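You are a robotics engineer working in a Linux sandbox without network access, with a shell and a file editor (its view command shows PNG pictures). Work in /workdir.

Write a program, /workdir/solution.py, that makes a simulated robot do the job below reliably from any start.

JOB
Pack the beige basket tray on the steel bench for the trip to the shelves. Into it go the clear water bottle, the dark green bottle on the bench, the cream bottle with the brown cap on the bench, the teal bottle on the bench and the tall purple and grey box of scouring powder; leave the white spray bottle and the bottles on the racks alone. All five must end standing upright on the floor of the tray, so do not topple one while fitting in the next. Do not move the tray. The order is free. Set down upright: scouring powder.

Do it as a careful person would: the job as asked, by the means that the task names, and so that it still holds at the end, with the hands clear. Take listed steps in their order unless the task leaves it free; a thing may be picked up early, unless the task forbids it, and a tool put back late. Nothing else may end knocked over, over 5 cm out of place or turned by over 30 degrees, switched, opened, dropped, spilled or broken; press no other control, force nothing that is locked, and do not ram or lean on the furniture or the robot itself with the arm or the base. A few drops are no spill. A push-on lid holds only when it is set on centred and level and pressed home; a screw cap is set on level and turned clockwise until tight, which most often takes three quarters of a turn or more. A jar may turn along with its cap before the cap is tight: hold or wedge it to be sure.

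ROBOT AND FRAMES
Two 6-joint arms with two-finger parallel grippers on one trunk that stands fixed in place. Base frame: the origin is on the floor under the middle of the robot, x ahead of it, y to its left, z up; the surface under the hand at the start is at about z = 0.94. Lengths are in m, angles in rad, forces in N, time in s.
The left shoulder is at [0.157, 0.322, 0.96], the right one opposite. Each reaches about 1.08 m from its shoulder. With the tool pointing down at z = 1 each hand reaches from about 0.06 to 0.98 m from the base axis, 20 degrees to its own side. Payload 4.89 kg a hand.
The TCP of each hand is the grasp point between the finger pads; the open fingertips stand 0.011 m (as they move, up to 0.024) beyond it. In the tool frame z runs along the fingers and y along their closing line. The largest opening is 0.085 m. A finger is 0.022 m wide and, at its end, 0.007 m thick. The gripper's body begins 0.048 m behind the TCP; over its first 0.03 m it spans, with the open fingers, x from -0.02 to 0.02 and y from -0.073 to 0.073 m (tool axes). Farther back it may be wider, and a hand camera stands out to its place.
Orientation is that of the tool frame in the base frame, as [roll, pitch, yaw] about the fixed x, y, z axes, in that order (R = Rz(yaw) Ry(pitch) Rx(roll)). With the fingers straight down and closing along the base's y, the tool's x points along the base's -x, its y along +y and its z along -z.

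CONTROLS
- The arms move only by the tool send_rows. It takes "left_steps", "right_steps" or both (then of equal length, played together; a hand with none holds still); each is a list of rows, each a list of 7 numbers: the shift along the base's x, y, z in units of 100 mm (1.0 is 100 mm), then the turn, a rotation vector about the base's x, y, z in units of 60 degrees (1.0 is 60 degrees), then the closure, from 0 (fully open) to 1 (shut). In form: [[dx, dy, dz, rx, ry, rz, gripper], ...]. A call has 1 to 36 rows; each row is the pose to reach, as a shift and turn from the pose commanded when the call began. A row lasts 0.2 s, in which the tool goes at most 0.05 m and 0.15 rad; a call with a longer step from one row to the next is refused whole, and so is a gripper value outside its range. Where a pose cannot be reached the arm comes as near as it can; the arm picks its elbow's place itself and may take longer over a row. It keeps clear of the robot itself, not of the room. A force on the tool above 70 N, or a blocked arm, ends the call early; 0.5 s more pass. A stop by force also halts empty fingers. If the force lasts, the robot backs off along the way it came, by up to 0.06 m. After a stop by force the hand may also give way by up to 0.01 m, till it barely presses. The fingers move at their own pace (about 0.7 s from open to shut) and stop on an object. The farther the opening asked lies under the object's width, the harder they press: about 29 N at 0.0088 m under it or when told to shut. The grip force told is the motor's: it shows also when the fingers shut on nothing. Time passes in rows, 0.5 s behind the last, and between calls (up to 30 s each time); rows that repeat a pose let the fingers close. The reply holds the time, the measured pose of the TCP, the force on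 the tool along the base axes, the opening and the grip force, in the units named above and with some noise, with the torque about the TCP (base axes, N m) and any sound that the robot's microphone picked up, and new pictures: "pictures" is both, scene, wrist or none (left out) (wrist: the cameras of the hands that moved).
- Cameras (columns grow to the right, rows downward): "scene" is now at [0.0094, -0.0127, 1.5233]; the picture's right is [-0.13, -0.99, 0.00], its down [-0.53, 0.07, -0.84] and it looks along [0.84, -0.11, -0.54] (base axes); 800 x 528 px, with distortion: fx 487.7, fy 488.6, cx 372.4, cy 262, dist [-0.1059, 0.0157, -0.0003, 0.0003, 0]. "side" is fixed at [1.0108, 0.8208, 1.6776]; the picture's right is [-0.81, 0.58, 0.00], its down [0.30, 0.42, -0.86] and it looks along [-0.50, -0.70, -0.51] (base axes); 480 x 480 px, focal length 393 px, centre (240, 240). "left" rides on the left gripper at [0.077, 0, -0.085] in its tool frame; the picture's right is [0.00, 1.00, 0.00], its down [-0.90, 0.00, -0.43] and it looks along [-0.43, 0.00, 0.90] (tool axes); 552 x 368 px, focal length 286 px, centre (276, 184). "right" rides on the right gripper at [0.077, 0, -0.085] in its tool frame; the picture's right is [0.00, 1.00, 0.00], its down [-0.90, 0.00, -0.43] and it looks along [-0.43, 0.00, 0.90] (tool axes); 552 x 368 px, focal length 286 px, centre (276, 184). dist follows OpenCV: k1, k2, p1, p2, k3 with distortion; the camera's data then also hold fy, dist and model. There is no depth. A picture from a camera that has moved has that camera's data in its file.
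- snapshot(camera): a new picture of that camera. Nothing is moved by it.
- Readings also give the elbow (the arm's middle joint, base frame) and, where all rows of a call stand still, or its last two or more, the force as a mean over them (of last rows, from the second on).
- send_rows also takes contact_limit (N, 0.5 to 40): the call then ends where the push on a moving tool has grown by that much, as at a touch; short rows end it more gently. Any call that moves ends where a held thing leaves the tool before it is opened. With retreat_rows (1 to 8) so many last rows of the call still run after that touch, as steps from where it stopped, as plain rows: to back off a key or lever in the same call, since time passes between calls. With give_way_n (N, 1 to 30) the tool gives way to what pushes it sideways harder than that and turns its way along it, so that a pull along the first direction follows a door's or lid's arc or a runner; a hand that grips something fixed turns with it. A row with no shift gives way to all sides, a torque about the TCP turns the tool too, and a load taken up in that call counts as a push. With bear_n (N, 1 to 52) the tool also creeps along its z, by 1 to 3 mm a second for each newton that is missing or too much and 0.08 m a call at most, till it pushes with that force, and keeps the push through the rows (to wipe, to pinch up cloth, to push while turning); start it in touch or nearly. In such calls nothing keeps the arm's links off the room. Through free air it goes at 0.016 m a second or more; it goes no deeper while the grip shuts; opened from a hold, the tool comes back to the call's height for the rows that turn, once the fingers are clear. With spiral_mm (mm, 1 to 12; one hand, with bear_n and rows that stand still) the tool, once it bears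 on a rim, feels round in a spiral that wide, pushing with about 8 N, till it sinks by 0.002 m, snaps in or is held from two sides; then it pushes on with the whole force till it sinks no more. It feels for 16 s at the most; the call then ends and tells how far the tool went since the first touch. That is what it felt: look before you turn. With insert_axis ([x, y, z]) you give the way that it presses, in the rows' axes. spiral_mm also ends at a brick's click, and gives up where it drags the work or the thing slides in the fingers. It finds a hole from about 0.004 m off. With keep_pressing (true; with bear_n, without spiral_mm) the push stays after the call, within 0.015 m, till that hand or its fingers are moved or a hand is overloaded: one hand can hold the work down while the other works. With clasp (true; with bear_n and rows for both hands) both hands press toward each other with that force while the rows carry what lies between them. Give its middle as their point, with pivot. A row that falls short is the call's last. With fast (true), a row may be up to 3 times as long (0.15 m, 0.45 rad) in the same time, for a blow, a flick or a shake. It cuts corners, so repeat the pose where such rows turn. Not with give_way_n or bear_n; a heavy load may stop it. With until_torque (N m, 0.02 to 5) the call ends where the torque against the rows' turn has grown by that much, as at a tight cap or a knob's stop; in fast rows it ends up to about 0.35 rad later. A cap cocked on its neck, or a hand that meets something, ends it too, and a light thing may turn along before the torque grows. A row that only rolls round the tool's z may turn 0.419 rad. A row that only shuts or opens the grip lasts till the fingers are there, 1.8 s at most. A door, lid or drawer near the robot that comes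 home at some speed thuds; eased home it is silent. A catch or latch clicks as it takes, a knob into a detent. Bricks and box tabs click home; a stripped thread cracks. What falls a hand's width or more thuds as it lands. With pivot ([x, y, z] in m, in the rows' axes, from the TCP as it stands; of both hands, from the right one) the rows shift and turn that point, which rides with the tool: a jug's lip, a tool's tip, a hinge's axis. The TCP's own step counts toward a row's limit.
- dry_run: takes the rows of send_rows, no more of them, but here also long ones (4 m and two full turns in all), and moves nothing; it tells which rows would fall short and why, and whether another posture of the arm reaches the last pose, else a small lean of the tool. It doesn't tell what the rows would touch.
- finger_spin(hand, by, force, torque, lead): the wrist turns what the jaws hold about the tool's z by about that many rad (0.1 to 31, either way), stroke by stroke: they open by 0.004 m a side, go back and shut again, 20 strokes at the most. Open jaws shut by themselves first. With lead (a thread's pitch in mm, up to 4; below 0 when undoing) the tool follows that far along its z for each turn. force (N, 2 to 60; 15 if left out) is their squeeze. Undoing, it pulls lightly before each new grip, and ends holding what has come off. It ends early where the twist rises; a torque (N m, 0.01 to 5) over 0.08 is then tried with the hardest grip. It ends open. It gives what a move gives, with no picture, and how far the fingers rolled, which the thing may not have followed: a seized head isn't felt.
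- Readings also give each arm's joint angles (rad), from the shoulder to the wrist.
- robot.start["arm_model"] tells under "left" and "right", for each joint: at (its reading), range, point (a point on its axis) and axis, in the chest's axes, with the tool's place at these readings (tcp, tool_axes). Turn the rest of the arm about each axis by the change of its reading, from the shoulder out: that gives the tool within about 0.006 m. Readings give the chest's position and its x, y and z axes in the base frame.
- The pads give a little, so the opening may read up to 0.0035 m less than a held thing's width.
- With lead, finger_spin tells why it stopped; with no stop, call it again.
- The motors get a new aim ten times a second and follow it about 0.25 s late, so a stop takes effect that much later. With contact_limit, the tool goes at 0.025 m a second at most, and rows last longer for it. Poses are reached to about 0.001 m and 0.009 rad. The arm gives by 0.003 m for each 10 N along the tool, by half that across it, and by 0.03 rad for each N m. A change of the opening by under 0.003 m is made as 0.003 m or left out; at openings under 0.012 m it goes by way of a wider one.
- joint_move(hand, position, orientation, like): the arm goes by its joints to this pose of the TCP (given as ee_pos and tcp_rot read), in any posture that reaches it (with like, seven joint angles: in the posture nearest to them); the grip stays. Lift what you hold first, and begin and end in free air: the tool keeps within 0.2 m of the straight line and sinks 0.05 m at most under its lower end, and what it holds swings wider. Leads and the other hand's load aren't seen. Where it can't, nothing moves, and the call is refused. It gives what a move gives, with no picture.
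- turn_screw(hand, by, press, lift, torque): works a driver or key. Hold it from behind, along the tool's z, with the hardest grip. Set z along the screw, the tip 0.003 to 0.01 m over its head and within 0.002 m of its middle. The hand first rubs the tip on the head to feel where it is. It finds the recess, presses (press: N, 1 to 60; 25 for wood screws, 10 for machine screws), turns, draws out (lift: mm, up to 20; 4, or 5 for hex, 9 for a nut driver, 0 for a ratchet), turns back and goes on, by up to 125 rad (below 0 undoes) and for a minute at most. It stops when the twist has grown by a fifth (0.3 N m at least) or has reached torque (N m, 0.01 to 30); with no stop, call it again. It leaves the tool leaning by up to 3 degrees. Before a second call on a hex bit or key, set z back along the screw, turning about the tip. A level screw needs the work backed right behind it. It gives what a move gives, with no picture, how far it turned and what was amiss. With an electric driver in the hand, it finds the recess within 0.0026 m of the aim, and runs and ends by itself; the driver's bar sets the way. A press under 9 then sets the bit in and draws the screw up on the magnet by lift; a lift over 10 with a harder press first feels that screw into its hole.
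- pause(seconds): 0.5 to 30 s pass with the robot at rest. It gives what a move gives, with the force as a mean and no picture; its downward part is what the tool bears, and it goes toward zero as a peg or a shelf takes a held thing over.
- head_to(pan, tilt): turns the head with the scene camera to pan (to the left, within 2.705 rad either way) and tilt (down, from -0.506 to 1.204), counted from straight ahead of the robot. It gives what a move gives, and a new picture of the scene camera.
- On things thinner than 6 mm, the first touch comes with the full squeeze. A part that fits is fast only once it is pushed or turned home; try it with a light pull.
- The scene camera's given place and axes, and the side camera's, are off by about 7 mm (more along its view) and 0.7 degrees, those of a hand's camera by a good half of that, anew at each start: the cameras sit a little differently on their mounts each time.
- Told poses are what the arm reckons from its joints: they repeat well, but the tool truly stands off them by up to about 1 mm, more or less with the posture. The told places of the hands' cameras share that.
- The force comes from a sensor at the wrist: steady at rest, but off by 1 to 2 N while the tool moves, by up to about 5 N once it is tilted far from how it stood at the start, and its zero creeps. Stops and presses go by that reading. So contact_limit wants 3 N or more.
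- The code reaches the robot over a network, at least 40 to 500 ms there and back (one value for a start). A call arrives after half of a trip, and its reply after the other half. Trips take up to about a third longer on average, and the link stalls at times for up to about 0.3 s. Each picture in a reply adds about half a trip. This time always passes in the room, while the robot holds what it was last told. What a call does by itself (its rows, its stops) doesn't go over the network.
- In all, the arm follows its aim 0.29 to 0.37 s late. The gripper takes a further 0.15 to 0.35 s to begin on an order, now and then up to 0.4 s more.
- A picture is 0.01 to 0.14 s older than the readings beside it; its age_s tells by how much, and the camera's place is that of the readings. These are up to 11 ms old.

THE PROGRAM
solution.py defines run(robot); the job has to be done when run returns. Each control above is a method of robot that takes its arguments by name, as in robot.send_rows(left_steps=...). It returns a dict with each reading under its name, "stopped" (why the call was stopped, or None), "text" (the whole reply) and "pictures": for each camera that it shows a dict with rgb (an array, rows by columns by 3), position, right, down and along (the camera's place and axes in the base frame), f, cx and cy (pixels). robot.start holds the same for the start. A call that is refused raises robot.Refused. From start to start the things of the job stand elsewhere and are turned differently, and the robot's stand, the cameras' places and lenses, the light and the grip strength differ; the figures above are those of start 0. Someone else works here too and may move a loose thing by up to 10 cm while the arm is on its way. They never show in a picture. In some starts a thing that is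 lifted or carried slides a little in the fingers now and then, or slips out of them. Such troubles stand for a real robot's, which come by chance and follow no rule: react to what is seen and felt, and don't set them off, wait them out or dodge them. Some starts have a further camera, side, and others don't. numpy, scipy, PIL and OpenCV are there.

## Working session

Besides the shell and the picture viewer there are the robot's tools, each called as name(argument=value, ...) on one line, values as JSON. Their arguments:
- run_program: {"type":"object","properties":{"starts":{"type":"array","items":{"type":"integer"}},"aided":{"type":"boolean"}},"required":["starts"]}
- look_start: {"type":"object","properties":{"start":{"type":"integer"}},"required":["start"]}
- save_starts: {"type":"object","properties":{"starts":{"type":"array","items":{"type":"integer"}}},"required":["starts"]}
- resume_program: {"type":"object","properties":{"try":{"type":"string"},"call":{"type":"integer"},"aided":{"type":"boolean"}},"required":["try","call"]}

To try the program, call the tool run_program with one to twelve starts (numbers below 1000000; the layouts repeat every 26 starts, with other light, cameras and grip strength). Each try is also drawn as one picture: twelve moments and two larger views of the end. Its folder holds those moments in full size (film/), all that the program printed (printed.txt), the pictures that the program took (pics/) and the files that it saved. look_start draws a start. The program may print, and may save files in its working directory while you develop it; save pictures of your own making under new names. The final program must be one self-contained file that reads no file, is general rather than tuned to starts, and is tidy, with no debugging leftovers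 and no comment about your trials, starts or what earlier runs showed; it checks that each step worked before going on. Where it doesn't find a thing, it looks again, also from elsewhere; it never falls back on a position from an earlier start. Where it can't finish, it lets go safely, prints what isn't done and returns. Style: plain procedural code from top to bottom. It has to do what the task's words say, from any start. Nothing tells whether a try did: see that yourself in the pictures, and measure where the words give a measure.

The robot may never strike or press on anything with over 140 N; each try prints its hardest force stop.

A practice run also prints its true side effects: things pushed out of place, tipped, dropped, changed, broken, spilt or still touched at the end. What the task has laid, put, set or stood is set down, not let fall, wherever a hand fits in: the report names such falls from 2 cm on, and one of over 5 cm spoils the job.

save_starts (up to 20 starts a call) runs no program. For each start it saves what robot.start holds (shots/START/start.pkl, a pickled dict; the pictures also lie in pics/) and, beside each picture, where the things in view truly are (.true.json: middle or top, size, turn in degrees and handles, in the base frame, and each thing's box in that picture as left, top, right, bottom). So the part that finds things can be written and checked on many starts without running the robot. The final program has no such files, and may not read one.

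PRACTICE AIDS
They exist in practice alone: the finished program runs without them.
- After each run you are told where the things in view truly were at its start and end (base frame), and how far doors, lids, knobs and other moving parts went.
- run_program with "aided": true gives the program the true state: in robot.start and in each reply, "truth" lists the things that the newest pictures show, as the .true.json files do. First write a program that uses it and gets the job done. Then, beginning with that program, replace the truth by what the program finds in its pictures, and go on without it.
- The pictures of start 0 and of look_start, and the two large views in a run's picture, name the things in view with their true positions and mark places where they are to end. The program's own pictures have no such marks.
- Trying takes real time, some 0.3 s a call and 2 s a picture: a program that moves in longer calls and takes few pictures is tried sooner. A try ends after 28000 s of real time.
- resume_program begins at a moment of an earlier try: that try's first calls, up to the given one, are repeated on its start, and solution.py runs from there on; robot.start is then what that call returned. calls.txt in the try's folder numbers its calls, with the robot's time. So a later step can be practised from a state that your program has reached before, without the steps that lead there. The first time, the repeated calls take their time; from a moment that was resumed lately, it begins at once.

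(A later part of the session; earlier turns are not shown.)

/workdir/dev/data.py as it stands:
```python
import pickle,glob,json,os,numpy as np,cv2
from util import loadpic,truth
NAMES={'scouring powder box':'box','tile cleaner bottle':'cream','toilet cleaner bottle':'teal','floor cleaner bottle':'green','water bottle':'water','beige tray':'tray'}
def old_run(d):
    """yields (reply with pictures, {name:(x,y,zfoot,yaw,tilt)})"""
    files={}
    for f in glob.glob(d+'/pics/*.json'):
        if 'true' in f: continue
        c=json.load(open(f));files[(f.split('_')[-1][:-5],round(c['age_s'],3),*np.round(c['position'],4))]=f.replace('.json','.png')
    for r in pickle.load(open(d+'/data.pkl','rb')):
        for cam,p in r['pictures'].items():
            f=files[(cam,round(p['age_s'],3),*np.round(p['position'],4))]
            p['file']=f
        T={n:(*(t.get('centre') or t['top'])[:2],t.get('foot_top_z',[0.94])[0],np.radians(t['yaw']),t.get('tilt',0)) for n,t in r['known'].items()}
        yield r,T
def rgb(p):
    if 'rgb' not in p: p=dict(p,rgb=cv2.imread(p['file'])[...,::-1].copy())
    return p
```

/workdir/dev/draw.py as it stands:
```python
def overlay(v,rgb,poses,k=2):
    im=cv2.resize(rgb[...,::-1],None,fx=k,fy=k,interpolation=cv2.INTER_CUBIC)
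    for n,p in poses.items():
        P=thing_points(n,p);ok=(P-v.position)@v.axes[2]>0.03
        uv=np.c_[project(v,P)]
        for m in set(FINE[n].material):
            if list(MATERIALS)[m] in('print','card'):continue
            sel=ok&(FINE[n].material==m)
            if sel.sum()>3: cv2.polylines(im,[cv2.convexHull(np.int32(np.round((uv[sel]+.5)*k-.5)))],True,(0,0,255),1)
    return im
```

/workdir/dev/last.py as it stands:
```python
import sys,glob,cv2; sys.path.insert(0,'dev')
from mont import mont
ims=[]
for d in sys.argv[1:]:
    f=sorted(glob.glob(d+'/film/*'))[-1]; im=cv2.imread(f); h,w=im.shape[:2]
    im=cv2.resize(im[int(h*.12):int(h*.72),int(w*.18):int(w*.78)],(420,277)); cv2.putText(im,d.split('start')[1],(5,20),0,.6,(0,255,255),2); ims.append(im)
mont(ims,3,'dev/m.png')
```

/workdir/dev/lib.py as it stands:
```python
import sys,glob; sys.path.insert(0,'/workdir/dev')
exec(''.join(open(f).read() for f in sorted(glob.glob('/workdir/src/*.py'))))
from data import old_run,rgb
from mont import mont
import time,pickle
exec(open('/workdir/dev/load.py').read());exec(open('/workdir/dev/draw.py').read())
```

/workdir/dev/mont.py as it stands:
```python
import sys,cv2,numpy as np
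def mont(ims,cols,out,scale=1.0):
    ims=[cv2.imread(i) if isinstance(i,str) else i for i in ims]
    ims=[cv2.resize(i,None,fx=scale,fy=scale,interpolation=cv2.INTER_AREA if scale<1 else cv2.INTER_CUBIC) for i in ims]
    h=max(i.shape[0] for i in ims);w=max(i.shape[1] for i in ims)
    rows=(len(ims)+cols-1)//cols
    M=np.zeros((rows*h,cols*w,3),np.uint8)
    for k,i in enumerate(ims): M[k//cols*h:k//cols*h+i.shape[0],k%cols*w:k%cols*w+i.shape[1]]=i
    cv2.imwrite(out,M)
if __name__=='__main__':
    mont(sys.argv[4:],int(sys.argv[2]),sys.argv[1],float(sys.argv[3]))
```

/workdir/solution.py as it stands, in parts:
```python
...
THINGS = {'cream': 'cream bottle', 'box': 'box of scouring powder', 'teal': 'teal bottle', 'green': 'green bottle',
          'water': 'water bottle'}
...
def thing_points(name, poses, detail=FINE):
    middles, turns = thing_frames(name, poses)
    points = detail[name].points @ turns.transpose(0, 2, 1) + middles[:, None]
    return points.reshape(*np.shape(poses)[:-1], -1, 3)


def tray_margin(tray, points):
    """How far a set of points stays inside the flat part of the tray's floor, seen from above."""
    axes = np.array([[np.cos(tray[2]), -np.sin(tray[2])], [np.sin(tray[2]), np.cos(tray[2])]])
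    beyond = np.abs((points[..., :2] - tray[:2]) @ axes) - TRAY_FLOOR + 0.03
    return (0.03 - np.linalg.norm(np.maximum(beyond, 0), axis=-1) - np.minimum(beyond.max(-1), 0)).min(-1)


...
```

run_program(starts=[260,261,262,263,264,265,266,267,268,269,270,271])

```text
start 260: the program ran to its end; ended at 341 s after 106 calls; force stops 0; side effects: none; picture: runs/042_start260/film.png
truly, at the start (base frame, m): scouring powder box middle [0.866, 0.297, 1.04], turned 0.0 degrees; beige tray top [0.744, -0.136, 0.943], turned 51.0 degrees; tile cleaner bottle middle [0.829, 0.18, 1.051], turned 173.0 degrees; toilet cleaner bottle middle [0.77, -0.48, 1.051], turned 158.0 degrees; floor cleaner bottle middle [0.559, -0.566, 1.051], turned -171.0 degrees; water bottle middle [0.473, 0.282, 1.046], turned 2.0 degrees; lid middle [0.473, 0.282, 1.15], turned 2.0 degrees; bottle cap middle [0.559, -0.566, 1.156], turned -171.0 degrees
truly, at the end (base frame, m): scouring powder box middle [0.752, -0.022, 1.043], turned -40.0 degrees; beige tray top [0.744, -0.136, 0.943], turned 51.0 degrees; tile cleaner bottle middle [0.848, -0.084, 1.054], turned 150.0 degrees; toilet cleaner bottle middle [0.792, -0.181, 1.054], turned -96.0 degrees; floor cleaner bottle middle [0.714, -0.247, 1.054], turned 142.0 degrees; water bottle middle [0.663, -0.136, 1.049], turned -22.0 degrees
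truly, parts that move: price checker switch turns from 8 (shut) to -8 (open) degrees: 8 at the start, 8 to 8 on the way, 8 at the end; print key slides from 0 (shut) to 3 (open) mm: -0 at the start, -0 to -0 on the way, -0 at the end; printer switch turns from 8 (shut) to -8 (open) degrees: 8 at the start, 8 to 8 on the way, 8 at the end; printer lid turns from 0 (shut) to 100 (open) degrees: -0 at the start, -0 to -0 on the way, -0 at the end; kitchen scale tare button slides from 0 (shut) to 2 (open) mm: -0 at the start, -0 to -0 on the way, -0 at the end; top drawer unit drawer slides from 0 (shut) to 465 (open) mm: 0 at the start, 0 to 0 on the way, 0 at the end
All five things stand upright in the tray.

start 261: the program ran to its end; ended at 364 s after 110 calls; force stops 0; side effects: none; picture: runs/042_start261/film.png
truly, at the start (base frame, m): scouring powder box middle [0.74, 0.391, 1.04], turned -65.0 degrees; beige tray top [0.541, -0.099, 0.943], turned -49.0 degrees; tile cleaner bottle middle [0.933, 0.081, 1.051], turned 82.0 degrees; toilet cleaner bottle middle [0.915, -0.434, 1.051], turned -109.0 degrees; floor cleaner bottle middle [0.498, -0.427, 1.051], turned -135.0 degrees; water bottle middle [0.47, 0.336, 1.046], turned -127.0 degrees; lid middle [0.47, 0.336, 1.15], turned -127.0 degrees; bottle cap middle [0.498, -0.427, 1.156], turned -135.0 degrees; basket tray middle [0.541, -0.099, 0.978], turned -49.0 degrees
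truly, at the end (base frame, m): scouring powder box middle [0.547, -0.019, 1.043], turned -51.0 degrees; beige tray top [0.541, -0.099, 0.943], turned -49.0 degrees; tile cleaner bottle middle [0.647, -0.112, 1.054], turned 137.0 degrees; toilet cleaner bottle middle [0.585, -0.198, 1.054], turned -132.0 degrees; floor cleaner bottle middle [0.497, -0.15, 1.054], turned -97.0 degrees; water bottle middle [0.42, -0.071, 1.049], turned -130.0 degrees; bottle cap middle [0.585, -0.198, 1.159], turned -132.0 degrees; bottle cap middle [0.497, -0.15, 1.159], turned -97.0 degrees
truly, parts that move: price checker switch turns from 8 (shut) to -8 (open) degrees: 8 at the start, 8 to 8 on the way, 8 at the end; kitchen scale tare button slides from 0 (shut) to 2 (open) mm: -0 at the start, -0 to -0 on the way, -0 at the end; print key slides from 0 (shut) to 3 (open) mm: -0 at the start, -0 to -0 on the way, -0 at the end; top drawer unit drawer slides from 0 (shut) to 465 (open) mm: 0 at the start, 0 to 0 on the way, 0 at the end; printer switch turns from 8 (shut) to -8 (open) degrees: 8 at the start, 8 to 8 on the way, 8 at the end; printer lid turns from 0 (shut) to 100 (open) degrees: -0 at the start, -0 to -0 on the way, -0 at the end
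All five things stand upright in the tray.

start 262: the program ran to its end; ended at 309 s after 106 calls; force stops 0; side effects: none; picture: runs/042_start262/film.png
truly, at the start (base frame, m): scouring powder box middle [0.831, 0.303, 1.04], turned -114.0 degrees; beige tray top [0.601, 0.0, 0.943], turned -107.0 degrees; tile cleaner bottle middle [0.876, -0.159, 1.051], turned 26.0 degrees; toilet cleaner bottle middle [0.793, -0.357, 1.051], turned -100.0 degrees; floor cleaner bottle middle [0.591, -0.279, 1.051], turned 102.0 degrees; water bottle middle [0.565, 0.36, 1.046], turned -129.0 degrees; bottle cap middle [0.591, -0.279, 1.156], turned 102.0 degrees; lid middle [0.565, 0.36, 1.15], turned -129.0 degrees; basket tray middle [0.601, 0.0, 0.978], turned -107.0 degrees
truly, at the end (base frame, m): scouring powder box middle [0.688, 0.069, 1.043], turned 161.0 degrees; beige tray top [0.601, 0.0, 0.943], turned -107.0 degrees; tile cleaner bottle middle [0.634, -0.018, 1.054], turned -23.0 degrees; toilet cleaner bottle middle [0.628, -0.115, 1.054], turned -36.0 degrees; floor cleaner bottle middle [0.509, -0.067, 1.054], turned 99.0 degrees; water bottle middle [0.57, 0.11, 1.049], turned -133.0 degrees
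truly, parts that move: print key slides from 0 (shut) to 3 (open) mm: -0 at the start, -0 to -0 on the way, -0 at the end; printer switch turns from 8 (shut) to -8 (open) degrees: 8 at the start, 8 to 8 on the way, 8 at the end; price checker switch turns from 8 (shut) to -8 (open) degrees: 8 at the start, 8 to 8 on the way, 8 at the end; printer lid turns from 0 (shut) to 100 (open) degrees: -0 at the start, -0 to -0 on the way, -0 at the end; kitchen scale tare button slides from 0 (shut) to 2 (open) mm: -0 at the start, -0 to -0 on the way, -0 at the end; top drawer unit drawer slides from 0 (shut) to 465 (open) mm: 0 at the start, 0 to 0 on the way, 0 at the end
All five things stand upright in the tray.

start 263: the program ran to its end; ended at 328 s after 106 calls; force stops 0; side effects: none; picture: runs/042_start263/film.png
truly, at the start (base frame, m): scouring powder box middle [0.573, 0.295, 1.04], turned -69.0 degrees; beige tray top [0.65, -0.05, 0.943], turned -90.0 degrees; tile cleaner bottle middle [0.876, -0.189, 1.051], turned 180.0 degrees; toilet cleaner bottle middle [0.902, -0.422, 1.051], turned -144.0 degrees; floor cleaner bottle middle [0.726, -0.321, 1.051], turned 91.0 degrees; water bottle middle [0.462, 0.218, 1.046], turned 162.0 degrees; lid middle [0.462, 0.218, 1.15], turned 162.0 degrees; bottle cap middle [0.726, -0.321, 1.156], turned 91.0 degrees; basket tray middle [0.65, -0.05, 0.978], turned -90.0 degrees; bottle cap middle [0.876, -0.189, 1.156], turned 180.0 degrees
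truly, at the end (base frame, m): scouring powder box middle [0.717, 0.045, 1.043], turned -95.0 degrees; beige tray top [0.65, -0.05, 0.943], turned -90.0 degrees; tile cleaner bottle middle [0.708, -0.05, 1.054], turned 145.0 degrees; toilet cleaner bottle middle [0.712, -0.15, 1.054], turned 157.0 degrees; floor cleaner bottle middle [0.583, -0.138, 1.054], turned 110.0 degrees; water bottle middle [0.592, 0.043, 1.049], turned 162.0 degrees
truly, parts that move: print key slides from 0 (shut) to 3 (open) mm: -0 at the start, -0 to -0 on the way, -0 at the end; printer switch turns from 8 (shut) to -8 (open) degrees: 8 at the start, 8 to 8 on the way, 8 at the end; price checker switch turns from 8 (shut) to -8 (open) degrees: 8 at the start, 8 to 8 on the way, 8 at the end; printer lid turns from 0 (shut) to 100 (open) degrees: -0 at the start, -0 to -0 on the way, -0 at the end; top drawer unit drawer slides from 0 (shut) to 465 (open) mm: 0 at the start, 0 to 0 on the way, 0 at the end
All five things stand upright in the tray.

start 264: the program ran to its end; ended at 317 s after 106 calls; force stops 0; side effects: none; picture: runs/042_start264/film.png
truly, at the start (base frame, m): scouring powder box middle [0.805, 0.245, 1.04], turned 119.0 degrees; beige tray top [0.65, -0.05, 0.943], turned -90.0 degrees; tile cleaner bottle middle [0.94, -0.22, 1.051], turned 133.0 degrees; toilet cleaner bottle middle [0.759, -0.509, 1.051], turned -12.0 degrees; floor cleaner bottle middle [0.63, -0.529, 1.051], turned 52.0 degrees; water bottle middle [0.69, 0.193, 1.046], turned -83.0 degrees; bottle cap middle [0.63, -0.529, 1.156], turned 52.0 degrees; bottle cap middle [0.759, -0.509, 1.156], turned -12.0 degrees; basket tray middle [0.65, -0.05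, 0.978], turned -90.0 degrees; bottle cap middle [0.94, -0.22, 1.156], turned 133.0 degrees
truly, at the end (base frame, m): scouring powder box middle [0.716, 0.046, 1.043], turned -180.0 degrees; beige tray top [0.65, -0.05, 0.943], turned -90.0 degrees; tile cleaner bottle middle [0.701, -0.058, 1.054], turned 160.0 degrees; toilet cleaner bottle middle [0.703, -0.152, 1.054], turned -4.0 degrees; floor cleaner bottle middle [0.581, -0.131, 1.054], turned 79.0 degrees; water bottle middle [0.584, 0.054, 1.049], turned -83.0 degrees
truly, parts that move: print key slides from 0 (shut) to 3 (open) mm: -0 at the start, -0 to -0 on the way, -0 at the end; printer switch turns from 8 (shut) to -8 (open) degrees: 8 at the start, 8 to 8 on the way, 8 at the end; price checker switch turns from 8 (shut) to -8 (open) degrees: 8 at the start, 8 to 8 on the way, 8 at the end; printer lid turns from 0 (shut) to 100 (open) degrees: -0 at the start, -0 to -0 on the way, -0 at the end; top drawer unit drawer slides from 0 (shut) to 465 (open) mm: 0 at the start, 0 to 0 on the way, 0 at the end
All five things stand upright in the tray.

start 265: the program ran to its end; ended at 303 s after 106 calls; force stops 0; side effects: none; picture: runs/042_start265/film.png
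truly, at the start (base frame, m): scouring powder box middle [0.902, 0.24, 1.04], turned -164.0 degrees; beige tray top [0.578, 0.073, 0.943], turned -78.0 degrees; tile cleaner bottle middle [0.929, -0.06, 1.051], turned -134.0 degrees; toilet cleaner bottle middle [0.918, -0.381, 1.051], turned 51.0 degrees; floor cleaner bottle middle [0.595, -0.448, 1.051], turned -27.0 degrees; water bottle middle [0.607, 0.398, 1.046], turned -117.0 degrees; lid middle [0.607, 0.398, 1.15], turned -117.0 degrees; bottle cap middle [0.595, -0.448, 1.156], turned -27.0 degrees; basket tray middle [0.578, 0.073, 0.978], turned -78.0 degrees
truly, at the end (base frame, m): scouring powder box middle [0.625, 0.173, 1.043], turned 102.0 degrees; beige tray top [0.578, 0.073, 0.943], turned -78.0 degrees; tile cleaner bottle middle [0.63, 0.075, 1.054], turned 171.0 degrees; toilet cleaner bottle middle [0.654, -0.02, 1.054], turned 11.0 degrees; floor cleaner bottle middle [0.526, -0.016, 1.054], turned -66.0 degrees; water bottle middle [0.496, 0.159, 1.049], turned -120.0 degrees; lid middle [0.496, 0.159, 1.153], turned -120.0 degrees
truly, parts that move: print key slides from 0 (shut) to 3 (open) mm: -0 at the start, -0 to -0 on the way, -0 at the end; printer switch turns from 8 (shut) to -8 (open) degrees: 8 at the start, 8 to 8 on the way, 8 at the end; price checker switch turns from 8 (shut) to -8 (open) degrees: 8 at the start, 8 to 8 on the way, 8 at the end; printer lid turns from 0 (shut) to 100 (open) degrees: -0 at the start, -0 to -0 on the way, -0 at the end; kitchen scale tare button slides from 0 (shut) to 2 (open) mm: -0 at the start, -0 to -0 on the way, -0 at the end; top drawer unit drawer slides from 0 (shut) to 465 (open) mm: 0 at the start, 0 to 0 on the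 way, 0 at the end
All five things stand upright in the tray.

start 266: the program ran to its end; ended at 314 s after 106 calls; force stops 0; side effects: none; picture: runs/042_start266/film.png
truly, at the start (base frame, m): scouring powder box middle [0.574, 0.355, 1.04], turned -46.0 degrees; beige tray top [0.748, -0.007, 0.943], turned -88.0 degrees; tile cleaner bottle middle [0.986, 0.116, 1.051], turned 164.0 degrees; toilet cleaner bottle middle [0.886, -0.277, 1.051], turned -12.0 degrees; floor cleaner bottle middle [0.555, -0.475, 1.051], turned -116.0 degrees; water bottle middle [0.529, 0.11, 1.046], turned 128.0 degrees; lid middle [0.529, 0.11, 1.15], turned 128.0 degrees; bottle cap middle [0.555, -0.475, 1.156], turned -116.0 degrees
truly, at the end (base frame, m): scouring powder box middle [0.734, 0.085, 1.043], turned -16.0 degrees; beige tray top [0.748, -0.007, 0.943], turned -88.0 degrees; tile cleaner bottle middle [0.827, 0.034, 1.054], turned 87.0 degrees; toilet cleaner bottle middle [0.813, -0.097, 1.054], turned -41.0 degrees; floor cleaner bottle middle [0.696, -0.115, 1.054], turned -177.0 degrees; water bottle middle [0.686, -0.019, 1.049], turned 144.0 degrees
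truly, parts that move: price checker switch turns from 8 (shut) to -8 (open) degrees: 8 at the start, 8 to 8 on the way, 8 at the end; kitchen scale tare button slides from 0 (shut) to 2 (open) mm: -0 at the start, -0 to -0 on the way, -0 at the end; print key slides from 0 (shut) to 3 (open) mm: -0 at the start, -0 to -0 on the way, -0 at the end; top drawer unit drawer slides from 0 (shut) to 465 (open) mm: 0 at the start, 0 to 0 on the way, 0 at the end; printer switch turns from 8 (shut) to -8 (open) degrees: 8 at the start, 8 to 8 on the way, 8 at the end; printer lid turns from 0 (shut) to 100 (open) degrees: -0 at the start, -0 to -0 on the way, -0 at the end
All five things stand upright in the tray.

start 267: the program ran to its end; ended at 309 s after 106 calls; force stops 0; side effects: none; picture: runs/042_start267/film.png
truly, at the start (base frame, m): scouring powder box middle [0.78, 0.183, 1.04], turned -21.0 degrees; beige tray top [0.569, -0.082, 0.943], turned 2.0 degrees; tile cleaner bottle middle [0.897, 0.034, 1.051], turned -116.0 degrees; toilet cleaner bottle middle [0.733, -0.392, 1.051], turned 156.0 degrees; floor cleaner bottle middle [0.595, -0.286, 1.051], turned 1.0 degrees; water bottle middle [0.47, 0.316, 1.046], turned -69.0 degrees; bottle cap middle [0.595, -0.286, 1.156], turned 1.0 degrees; bottle cap middle [0.733, -0.392, 1.156], turned 156.0 degrees; lid middle [0.47, 0.316, 1.15], turned -69.0 degrees; basket tray middle [0.569, -0.082, 0.978], turned 2.0 degrees
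truly, at the end (base frame, m): scouring powder box middle [0.594, -0.018, 1.043], turned -5.0 degrees; beige tray top [0.569, -0.082, 0.943], turned 2.0 degrees; tile cleaner bottle middle [0.674, -0.112, 1.054], turned -88.0 degrees; toilet cleaner bottle middle [0.577, -0.132, 1.054], turned 127.0 degrees; floor cleaner bottle middle [0.472, -0.145, 1.054], turned -52.0 degrees; water bottle middle [0.471, -0.016, 1.049], turned -71.0 degrees; bottle cap middle [0.472, -0.145, 1.159], turned -52.0 degrees
truly, parts that move: price checker switch turns from 8 (shut) to -8 (open) degrees: 8 at the start, 8 to 8 on the way, 8 at the end; print key slides from 0 (shut) to 3 (open) mm: -0 at the start, -0 to -0 on the way, -0 at the end; printer switch turns from 8 (shut) to -8 (open) degrees: 8 at the start, 8 to 8 on the way, 8 at the end; top drawer unit drawer slides from 0 (shut) to 465 (open) mm: 0 at the start, 0 to 0 on the way, 0 at the end; kitchen scale tare button slides from 0 (shut) to 2 (open) mm: -0 at the start, -0 to -0 on the way, -0 at the end
All five things stand upright in the tray.

start 268: the program ran to its end; ended at 374 s after 119 calls; force stops 0; side effects: none; picture: runs/042_start268/film.png
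truly, at the start (base frame, m): scouring powder box middle [0.531, 0.333, 1.04], turned -9.0 degrees; beige tray top [0.525, -0.022, 0.943], turned 4.0 degrees; tile cleaner bottle middle [0.884, 0.012, 1.051], turned 137.0 degrees; toilet cleaner bottle middle [0.689, -0.464, 1.051], turned -7.0 degrees; floor cleaner bottle middle [0.444, -0.37, 1.051], turned -57.0 degrees; water bottle middle [0.546, 0.217, 1.046], turned -12.0 degrees; lid middle [0.546, 0.217, 1.15], turned -12.0 degrees; bottle cap middle [0.444, -0.37, 1.156], turned -57.0 degrees; basket tray middle [0.525, -0.022, 0.978], turned 4.0 degrees
truly, at the end (base frame, m): scouring powder box middle [0.434, 0.031, 1.043], turned 0.0 degrees; beige tray top [0.525, -0.022, 0.943], turned 4.0 degrees; tile cleaner bottle middle [0.629, -0.062, 1.054], turned 102.0 degrees; toilet cleaner bottle middle [0.525, -0.074, 1.054], turned -64.0 degrees; floor cleaner bottle middle [0.428, -0.088, 1.054], turned -73.0 degrees; water bottle middle [0.561, 0.047, 1.049], turned -12.0 degrees
truly, parts that move: price checker switch turns from 8 (shut) to -8 (open) degrees: 8 at the start, 8 to 8 on the way, 8 at the end; print key slides from 0 (shut) to 3 (open) mm: -0 at the start, -0 to -0 on the way, -0 at the end; printer switch turns from 8 (shut) to -8 (open) degrees: 8 at the start, 8 to 8 on the way, 8 at the end; top drawer unit drawer slides from 0 (shut) to 465 (open) mm: 0 at the start, 0 to 0 on the way, 0 at the end
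The green bottle slipped out of the fingers.
All five things stand upright in the tray.

start 269: the program ran to its end; ended at 361 s after 106 calls; force stops 0; side effects: none; picture: runs/042_start269/film.png
truly, at the start (base frame, m): scouring powder box middle [0.727, 0.283, 1.04], turned -157.0 degrees; beige tray top [0.582, -0.18, 0.943], turned 112.0 degrees; tile cleaner bottle middle [0.868, -0.226, 1.051], turned -166.0 degrees; toilet cleaner bottle middle [0.568, -0.601, 1.051], turned 43.0 degrees; floor cleaner bottle middle [0.539, -0.492, 1.051], turned -155.0 degrees; water bottle middle [0.407, 0.19, 1.046], turned -175.0 degrees; lid middle [0.407, 0.19, 1.15], turned -175.0 degrees; bottle cap middle [0.539, -0.492, 1.156], turned -155.0 degrees; bottle cap middle [0.568, -0.601, 1.156], turned 43.0 degrees; basket tray middle [0.582, -0.18, 0.978], turned 112.0 degrees
truly, at the end (base frame, m): scouring powder box middle [0.606, -0.073, 1.043], turned -160.0 degrees; beige tray top [0.582, -0.18, 0.943], turned 112.0 degrees; tile cleaner bottle middle [0.632, -0.177, 1.054], turned -177.0 degrees; toilet cleaner bottle middle [0.532, -0.248, 1.054], turned 107.0 degrees; floor cleaner bottle middle [0.648, -0.27, 1.054], turned -159.0 degrees; water bottle middle [0.488, -0.116, 1.049], turned -175.0 degrees; bottle cap middle [0.532, -0.248, 1.159], turned 107.0 degrees; bottle cap middle [0.648, -0.27, 1.159], turned -159.0 degrees
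truly, parts that move: print key slides from 0 (shut) to 3 (open) mm: -0 at the start, -0 to -0 on the way, -0 at the end; printer switch turns from 8 (shut) to -8 (open) degrees: 8 at the start, 8 to 8 on the way, 8 at the end; price checker switch turns from 8 (shut) to -8 (open) degrees: 8 at the start, 8 to 8 on the way, 8 at the end; printer lid turns from 0 (shut) to 100 (open) degrees: -0 at the start, -0 to -0 on the way, -0 at the end; top drawer unit drawer slides from 0 (shut) to 465 (open) mm: 0 at the start, 0 to 0 on the way, 0 at the end
All five things stand upright in the tray.

start 270: the program ran to its end; ended at 317 s after 106 calls; force stops 0; side effects: none; picture: runs/042_start270/film.png
truly, at the start (base frame, m): scouring powder box middle [0.915, 0.209, 1.04], turned -68.0 degrees; beige tray top [0.595, -0.043, 0.943], turned 39.0 degrees; tile cleaner bottle middle [0.936, 0.031, 1.051], turned 140.0 degrees; toilet cleaner bottle middle [0.898, -0.203, 1.051], turned 94.0 degrees; floor cleaner bottle middle [0.572, -0.324, 1.051], turned 167.0 degrees; water bottle middle [0.501, 0.251, 1.046], turned -138.0 degrees; lid middle [0.501, 0.251, 1.15], turned -138.0 degrees; bottle cap middle [0.572, -0.324, 1.156], turned 167.0 degrees; basket tray middle [0.595, -0.043, 0.978], turned 39.0 degrees
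truly, at the end (base frame, m): scouring powder box middle [0.627, 0.059, 1.043], turned -145.0 degrees; beige tray top [0.595, -0.043, 0.943], turned 39.0 degrees; tile cleaner bottle middle [0.701, -0.028, 1.054], turned 166.0 degrees; toilet cleaner bottle middle [0.62, -0.095, 1.054], turned 145.0 degrees; floor cleaner bottle middle [0.553, -0.156, 1.054], turned 131.0 degrees; water bottle middle [0.49, -0.046, 1.049], turned -141.0 degrees
truly, parts that move: price checker switch turns from 8 (shut) to -8 (open) degrees: 8 at the start, 8 to 8 on the way, 8 at the end; print key slides from 0 (shut) to 3 (open) mm: -0 at the start, -0 to -0 on the way, -0 at the end; printer switch turns from 8 (shut) to -8 (open) degrees: 8 at the start, 8 to 8 on the way, 8 at the end; kitchen scale tare button slides from 0 (shut) to 2 (open) mm: -0 at the start, -0 to -0 on the way, -0 at the end; printer lid turns from 0 (shut) to 100 (open) degrees: -0 at the start, -0 to -0 on the way, -0 at the end
All five things stand upright in the tray.

start 271: the program ran to its end; ended at 301 s after 109 calls; force stops 0; side effects: none; picture: runs/042_start271/film.png
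truly, at the start (base frame, m): scouring powder box middle [0.574, 0.395, 1.04], turned -30.0 degrees; beige tray top [0.65, -0.05, 0.943], turned -90.0 degrees; tile cleaner bottle middle [0.956, 0.058, 1.051], turned -106.0 degrees; toilet cleaner bottle middle [0.842, -0.426, 1.051], turned -79.0 degrees; floor cleaner bottle middle [0.488, -0.306, 1.051], turned 139.0 degrees; water bottle middle [0.553, 0.21, 1.046], turned 43.0 degrees; lid middle [0.553, 0.21, 1.15], turned 43.0 degrees; bottle cap middle [0.488, -0.306, 1.156], turned 139.0 degrees; basket tray middle [0.65, -0.05, 0.978], turned -90.0 degrees
truly, at the end (base frame, m): scouring powder box middle [0.71, 0.044, 1.043], turned -92.0 degrees; beige tray top [0.65, -0.05, 0.943], turned -90.0 degrees; tile cleaner bottle middle [0.701, -0.058, 1.054], turned -169.0 degrees; toilet cleaner bottle middle [0.7, -0.156, 1.054], turned -1.0 degrees; floor cleaner bottle middle [0.579, -0.129, 1.054], turned 100.0 degrees; water bottle middle [0.584, 0.047, 1.049], turned 43.0 degrees
truly, parts that move: price checker switch turns from 8 (shut) to -8 (open) degrees: 8 at the start, 8 to 8 on the way, 8 at the end; print key slides from 0 (shut) to 3 (open) mm: -0 at the start, -0 to -0 on the way, -0 at the end; printer switch turns from 8 (shut) to -8 (open) degrees: 8 at the start, 8 to 8 on the way, 8 at the end; top drawer unit drawer slides from 0 (shut) to 465 (open) mm: 0 at the start, 0 to 0 on the way, 0 at the end
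All five things stand upright in the tray.
```

```bash
cd /workdir && python3 dev/last.py runs/042_start*; cat > dev/t_tmp.py <<'E'
exec(open('dev/lib.py').read())
R={260:([0.744,-0.136,51],[0.752,-0.022,-40],[0.848,-0.084,150],[0.792,-0.181,-96],[0.714,-0.247,142],[0.663,-0.136,0]),
261:([0.541,-0.099,-49],[0.547,-0.019,-51],[0.647,-0.112,137],[0.585,-0.198,-132],[0.497,-0.15,-97],[0.42,-0.071,0]),
262:([0.601,0,-107],[0.688,0.069,161],[0.634,-0.018,-23],[0.628,-0.115,-36],[0.509,-0.067,99],[0.57,0.11,0]),
263:([0.65,-0.05,-90],[0.717,0.045,-95],[0.708,-0.05,145],[0.712,-0.15,157],[0.583,-0.138,110],[0.592,0.043,0]),
264:([0.65,-0.05,-90],[0.716,0.046,-180],[0.701,-0.058,160],[0.703,-0.152,-4],[0.581,-0.131,79],[0.584,0.054,0]),
265:([0.578,0.073,-78],[0.625,0.173,102],[0.63,0.075,171],[0.654,-0.02,11],[0.526,-0.016,-66],[0.496,0.159,0]),
266:([0.748,-0.007,-88],[0.734,0.085,-16],[0.827,0.034,87],[0.813,-0.097,-41],[0.696,-0.115,-177],[0.686,-0.019,0]),
267:([0.569,-0.082,2],[0.594,-0.018,-5],[0.674,-0.112,-88],[0.577,-0.132,127],[0.472,-0.145,-52],[0.471,-0.016,0]),
268:([0.525,-0.022,4],[0.434,0.031,0],[0.629,-0.062,102],[0.525,-0.074,-64],[0.428,-0.088,-73],[0.561,0.047,0]),
269:([0.582,-0.18,112],[0.606,-0.073,-160],[0.632,-0.177,-177],[0.532,-0.248,107],[0.648,-0.27,-159],[0.488,-0.116,0]),
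270:([0.595,-0.043,39],[0.627,0.059,-145],[0.701,-0.028,166],[0.62,-0.095,145],[0.553,-0.156,131],[0.49,-0.046,0]),
271:([0.65,-0.05,-90],[0.71,0.044,-92],[0.701,-0.058,-169],[0.7,-0.156,-1],[0.579,-0.129,100],[0.584,0.047,0])}
for s,r in R.items():
    P={n:np.array([x,y,np.radians(a),0,0,0.003]) for n,(x,y,a) in zip(('tray','box','cream','teal','green','water'),r)}
    pts={n:thing_points(n,P[n]) for n in THINGS}
    m=min(tray_margin(P['tray'],p) for p in pts.values())
    g=min(cKDTree(pts[a]).query(pts[b])[0].min() for a in pts for b in pts if a<b)
    print(s,'least margin to the flat floor edge %.0f mm, least gap between things %.0f mm'%(m*1000,g*1000))
E
python3 dev/t_tmp.py; md5sum solution.py runs/042_start260/solution.py
```

```text
260 least margin to the flat floor edge 10 mm, least gap between things 21 mm
261 least margin to the flat floor edge 9 mm, least gap between things 31 mm
262 least margin to the flat floor edge 9 mm, least gap between things 35 mm
263 least margin to the flat floor edge 7 mm, least gap between things 18 mm
264 least margin to the flat floor edge 7 mm, least gap between things 33 mm
265 least margin to the flat floor edge 11 mm, least gap between things 25 mm
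266 least margin to the flat floor edge 8 mm, least gap between things 35 mm
267 least margin to the flat floor edge 10 mm, least gap between things 27 mm
268 least margin to the flat floor edge 13 mm, least gap between things 37 mm
269 least margin to the flat floor edge 14 mm, least gap between things 36 mm
270 least margin to the flat floor edge 12 mm, least gap between things 28 mm
271 least margin to the flat floor edge 11 mm, least gap between things 34 mm
d67469884f3a7f32f234da57d402e17b  solution.py
d67469884f3a7f32f234da57d402e17b  runs/042_start260/solution.py
```

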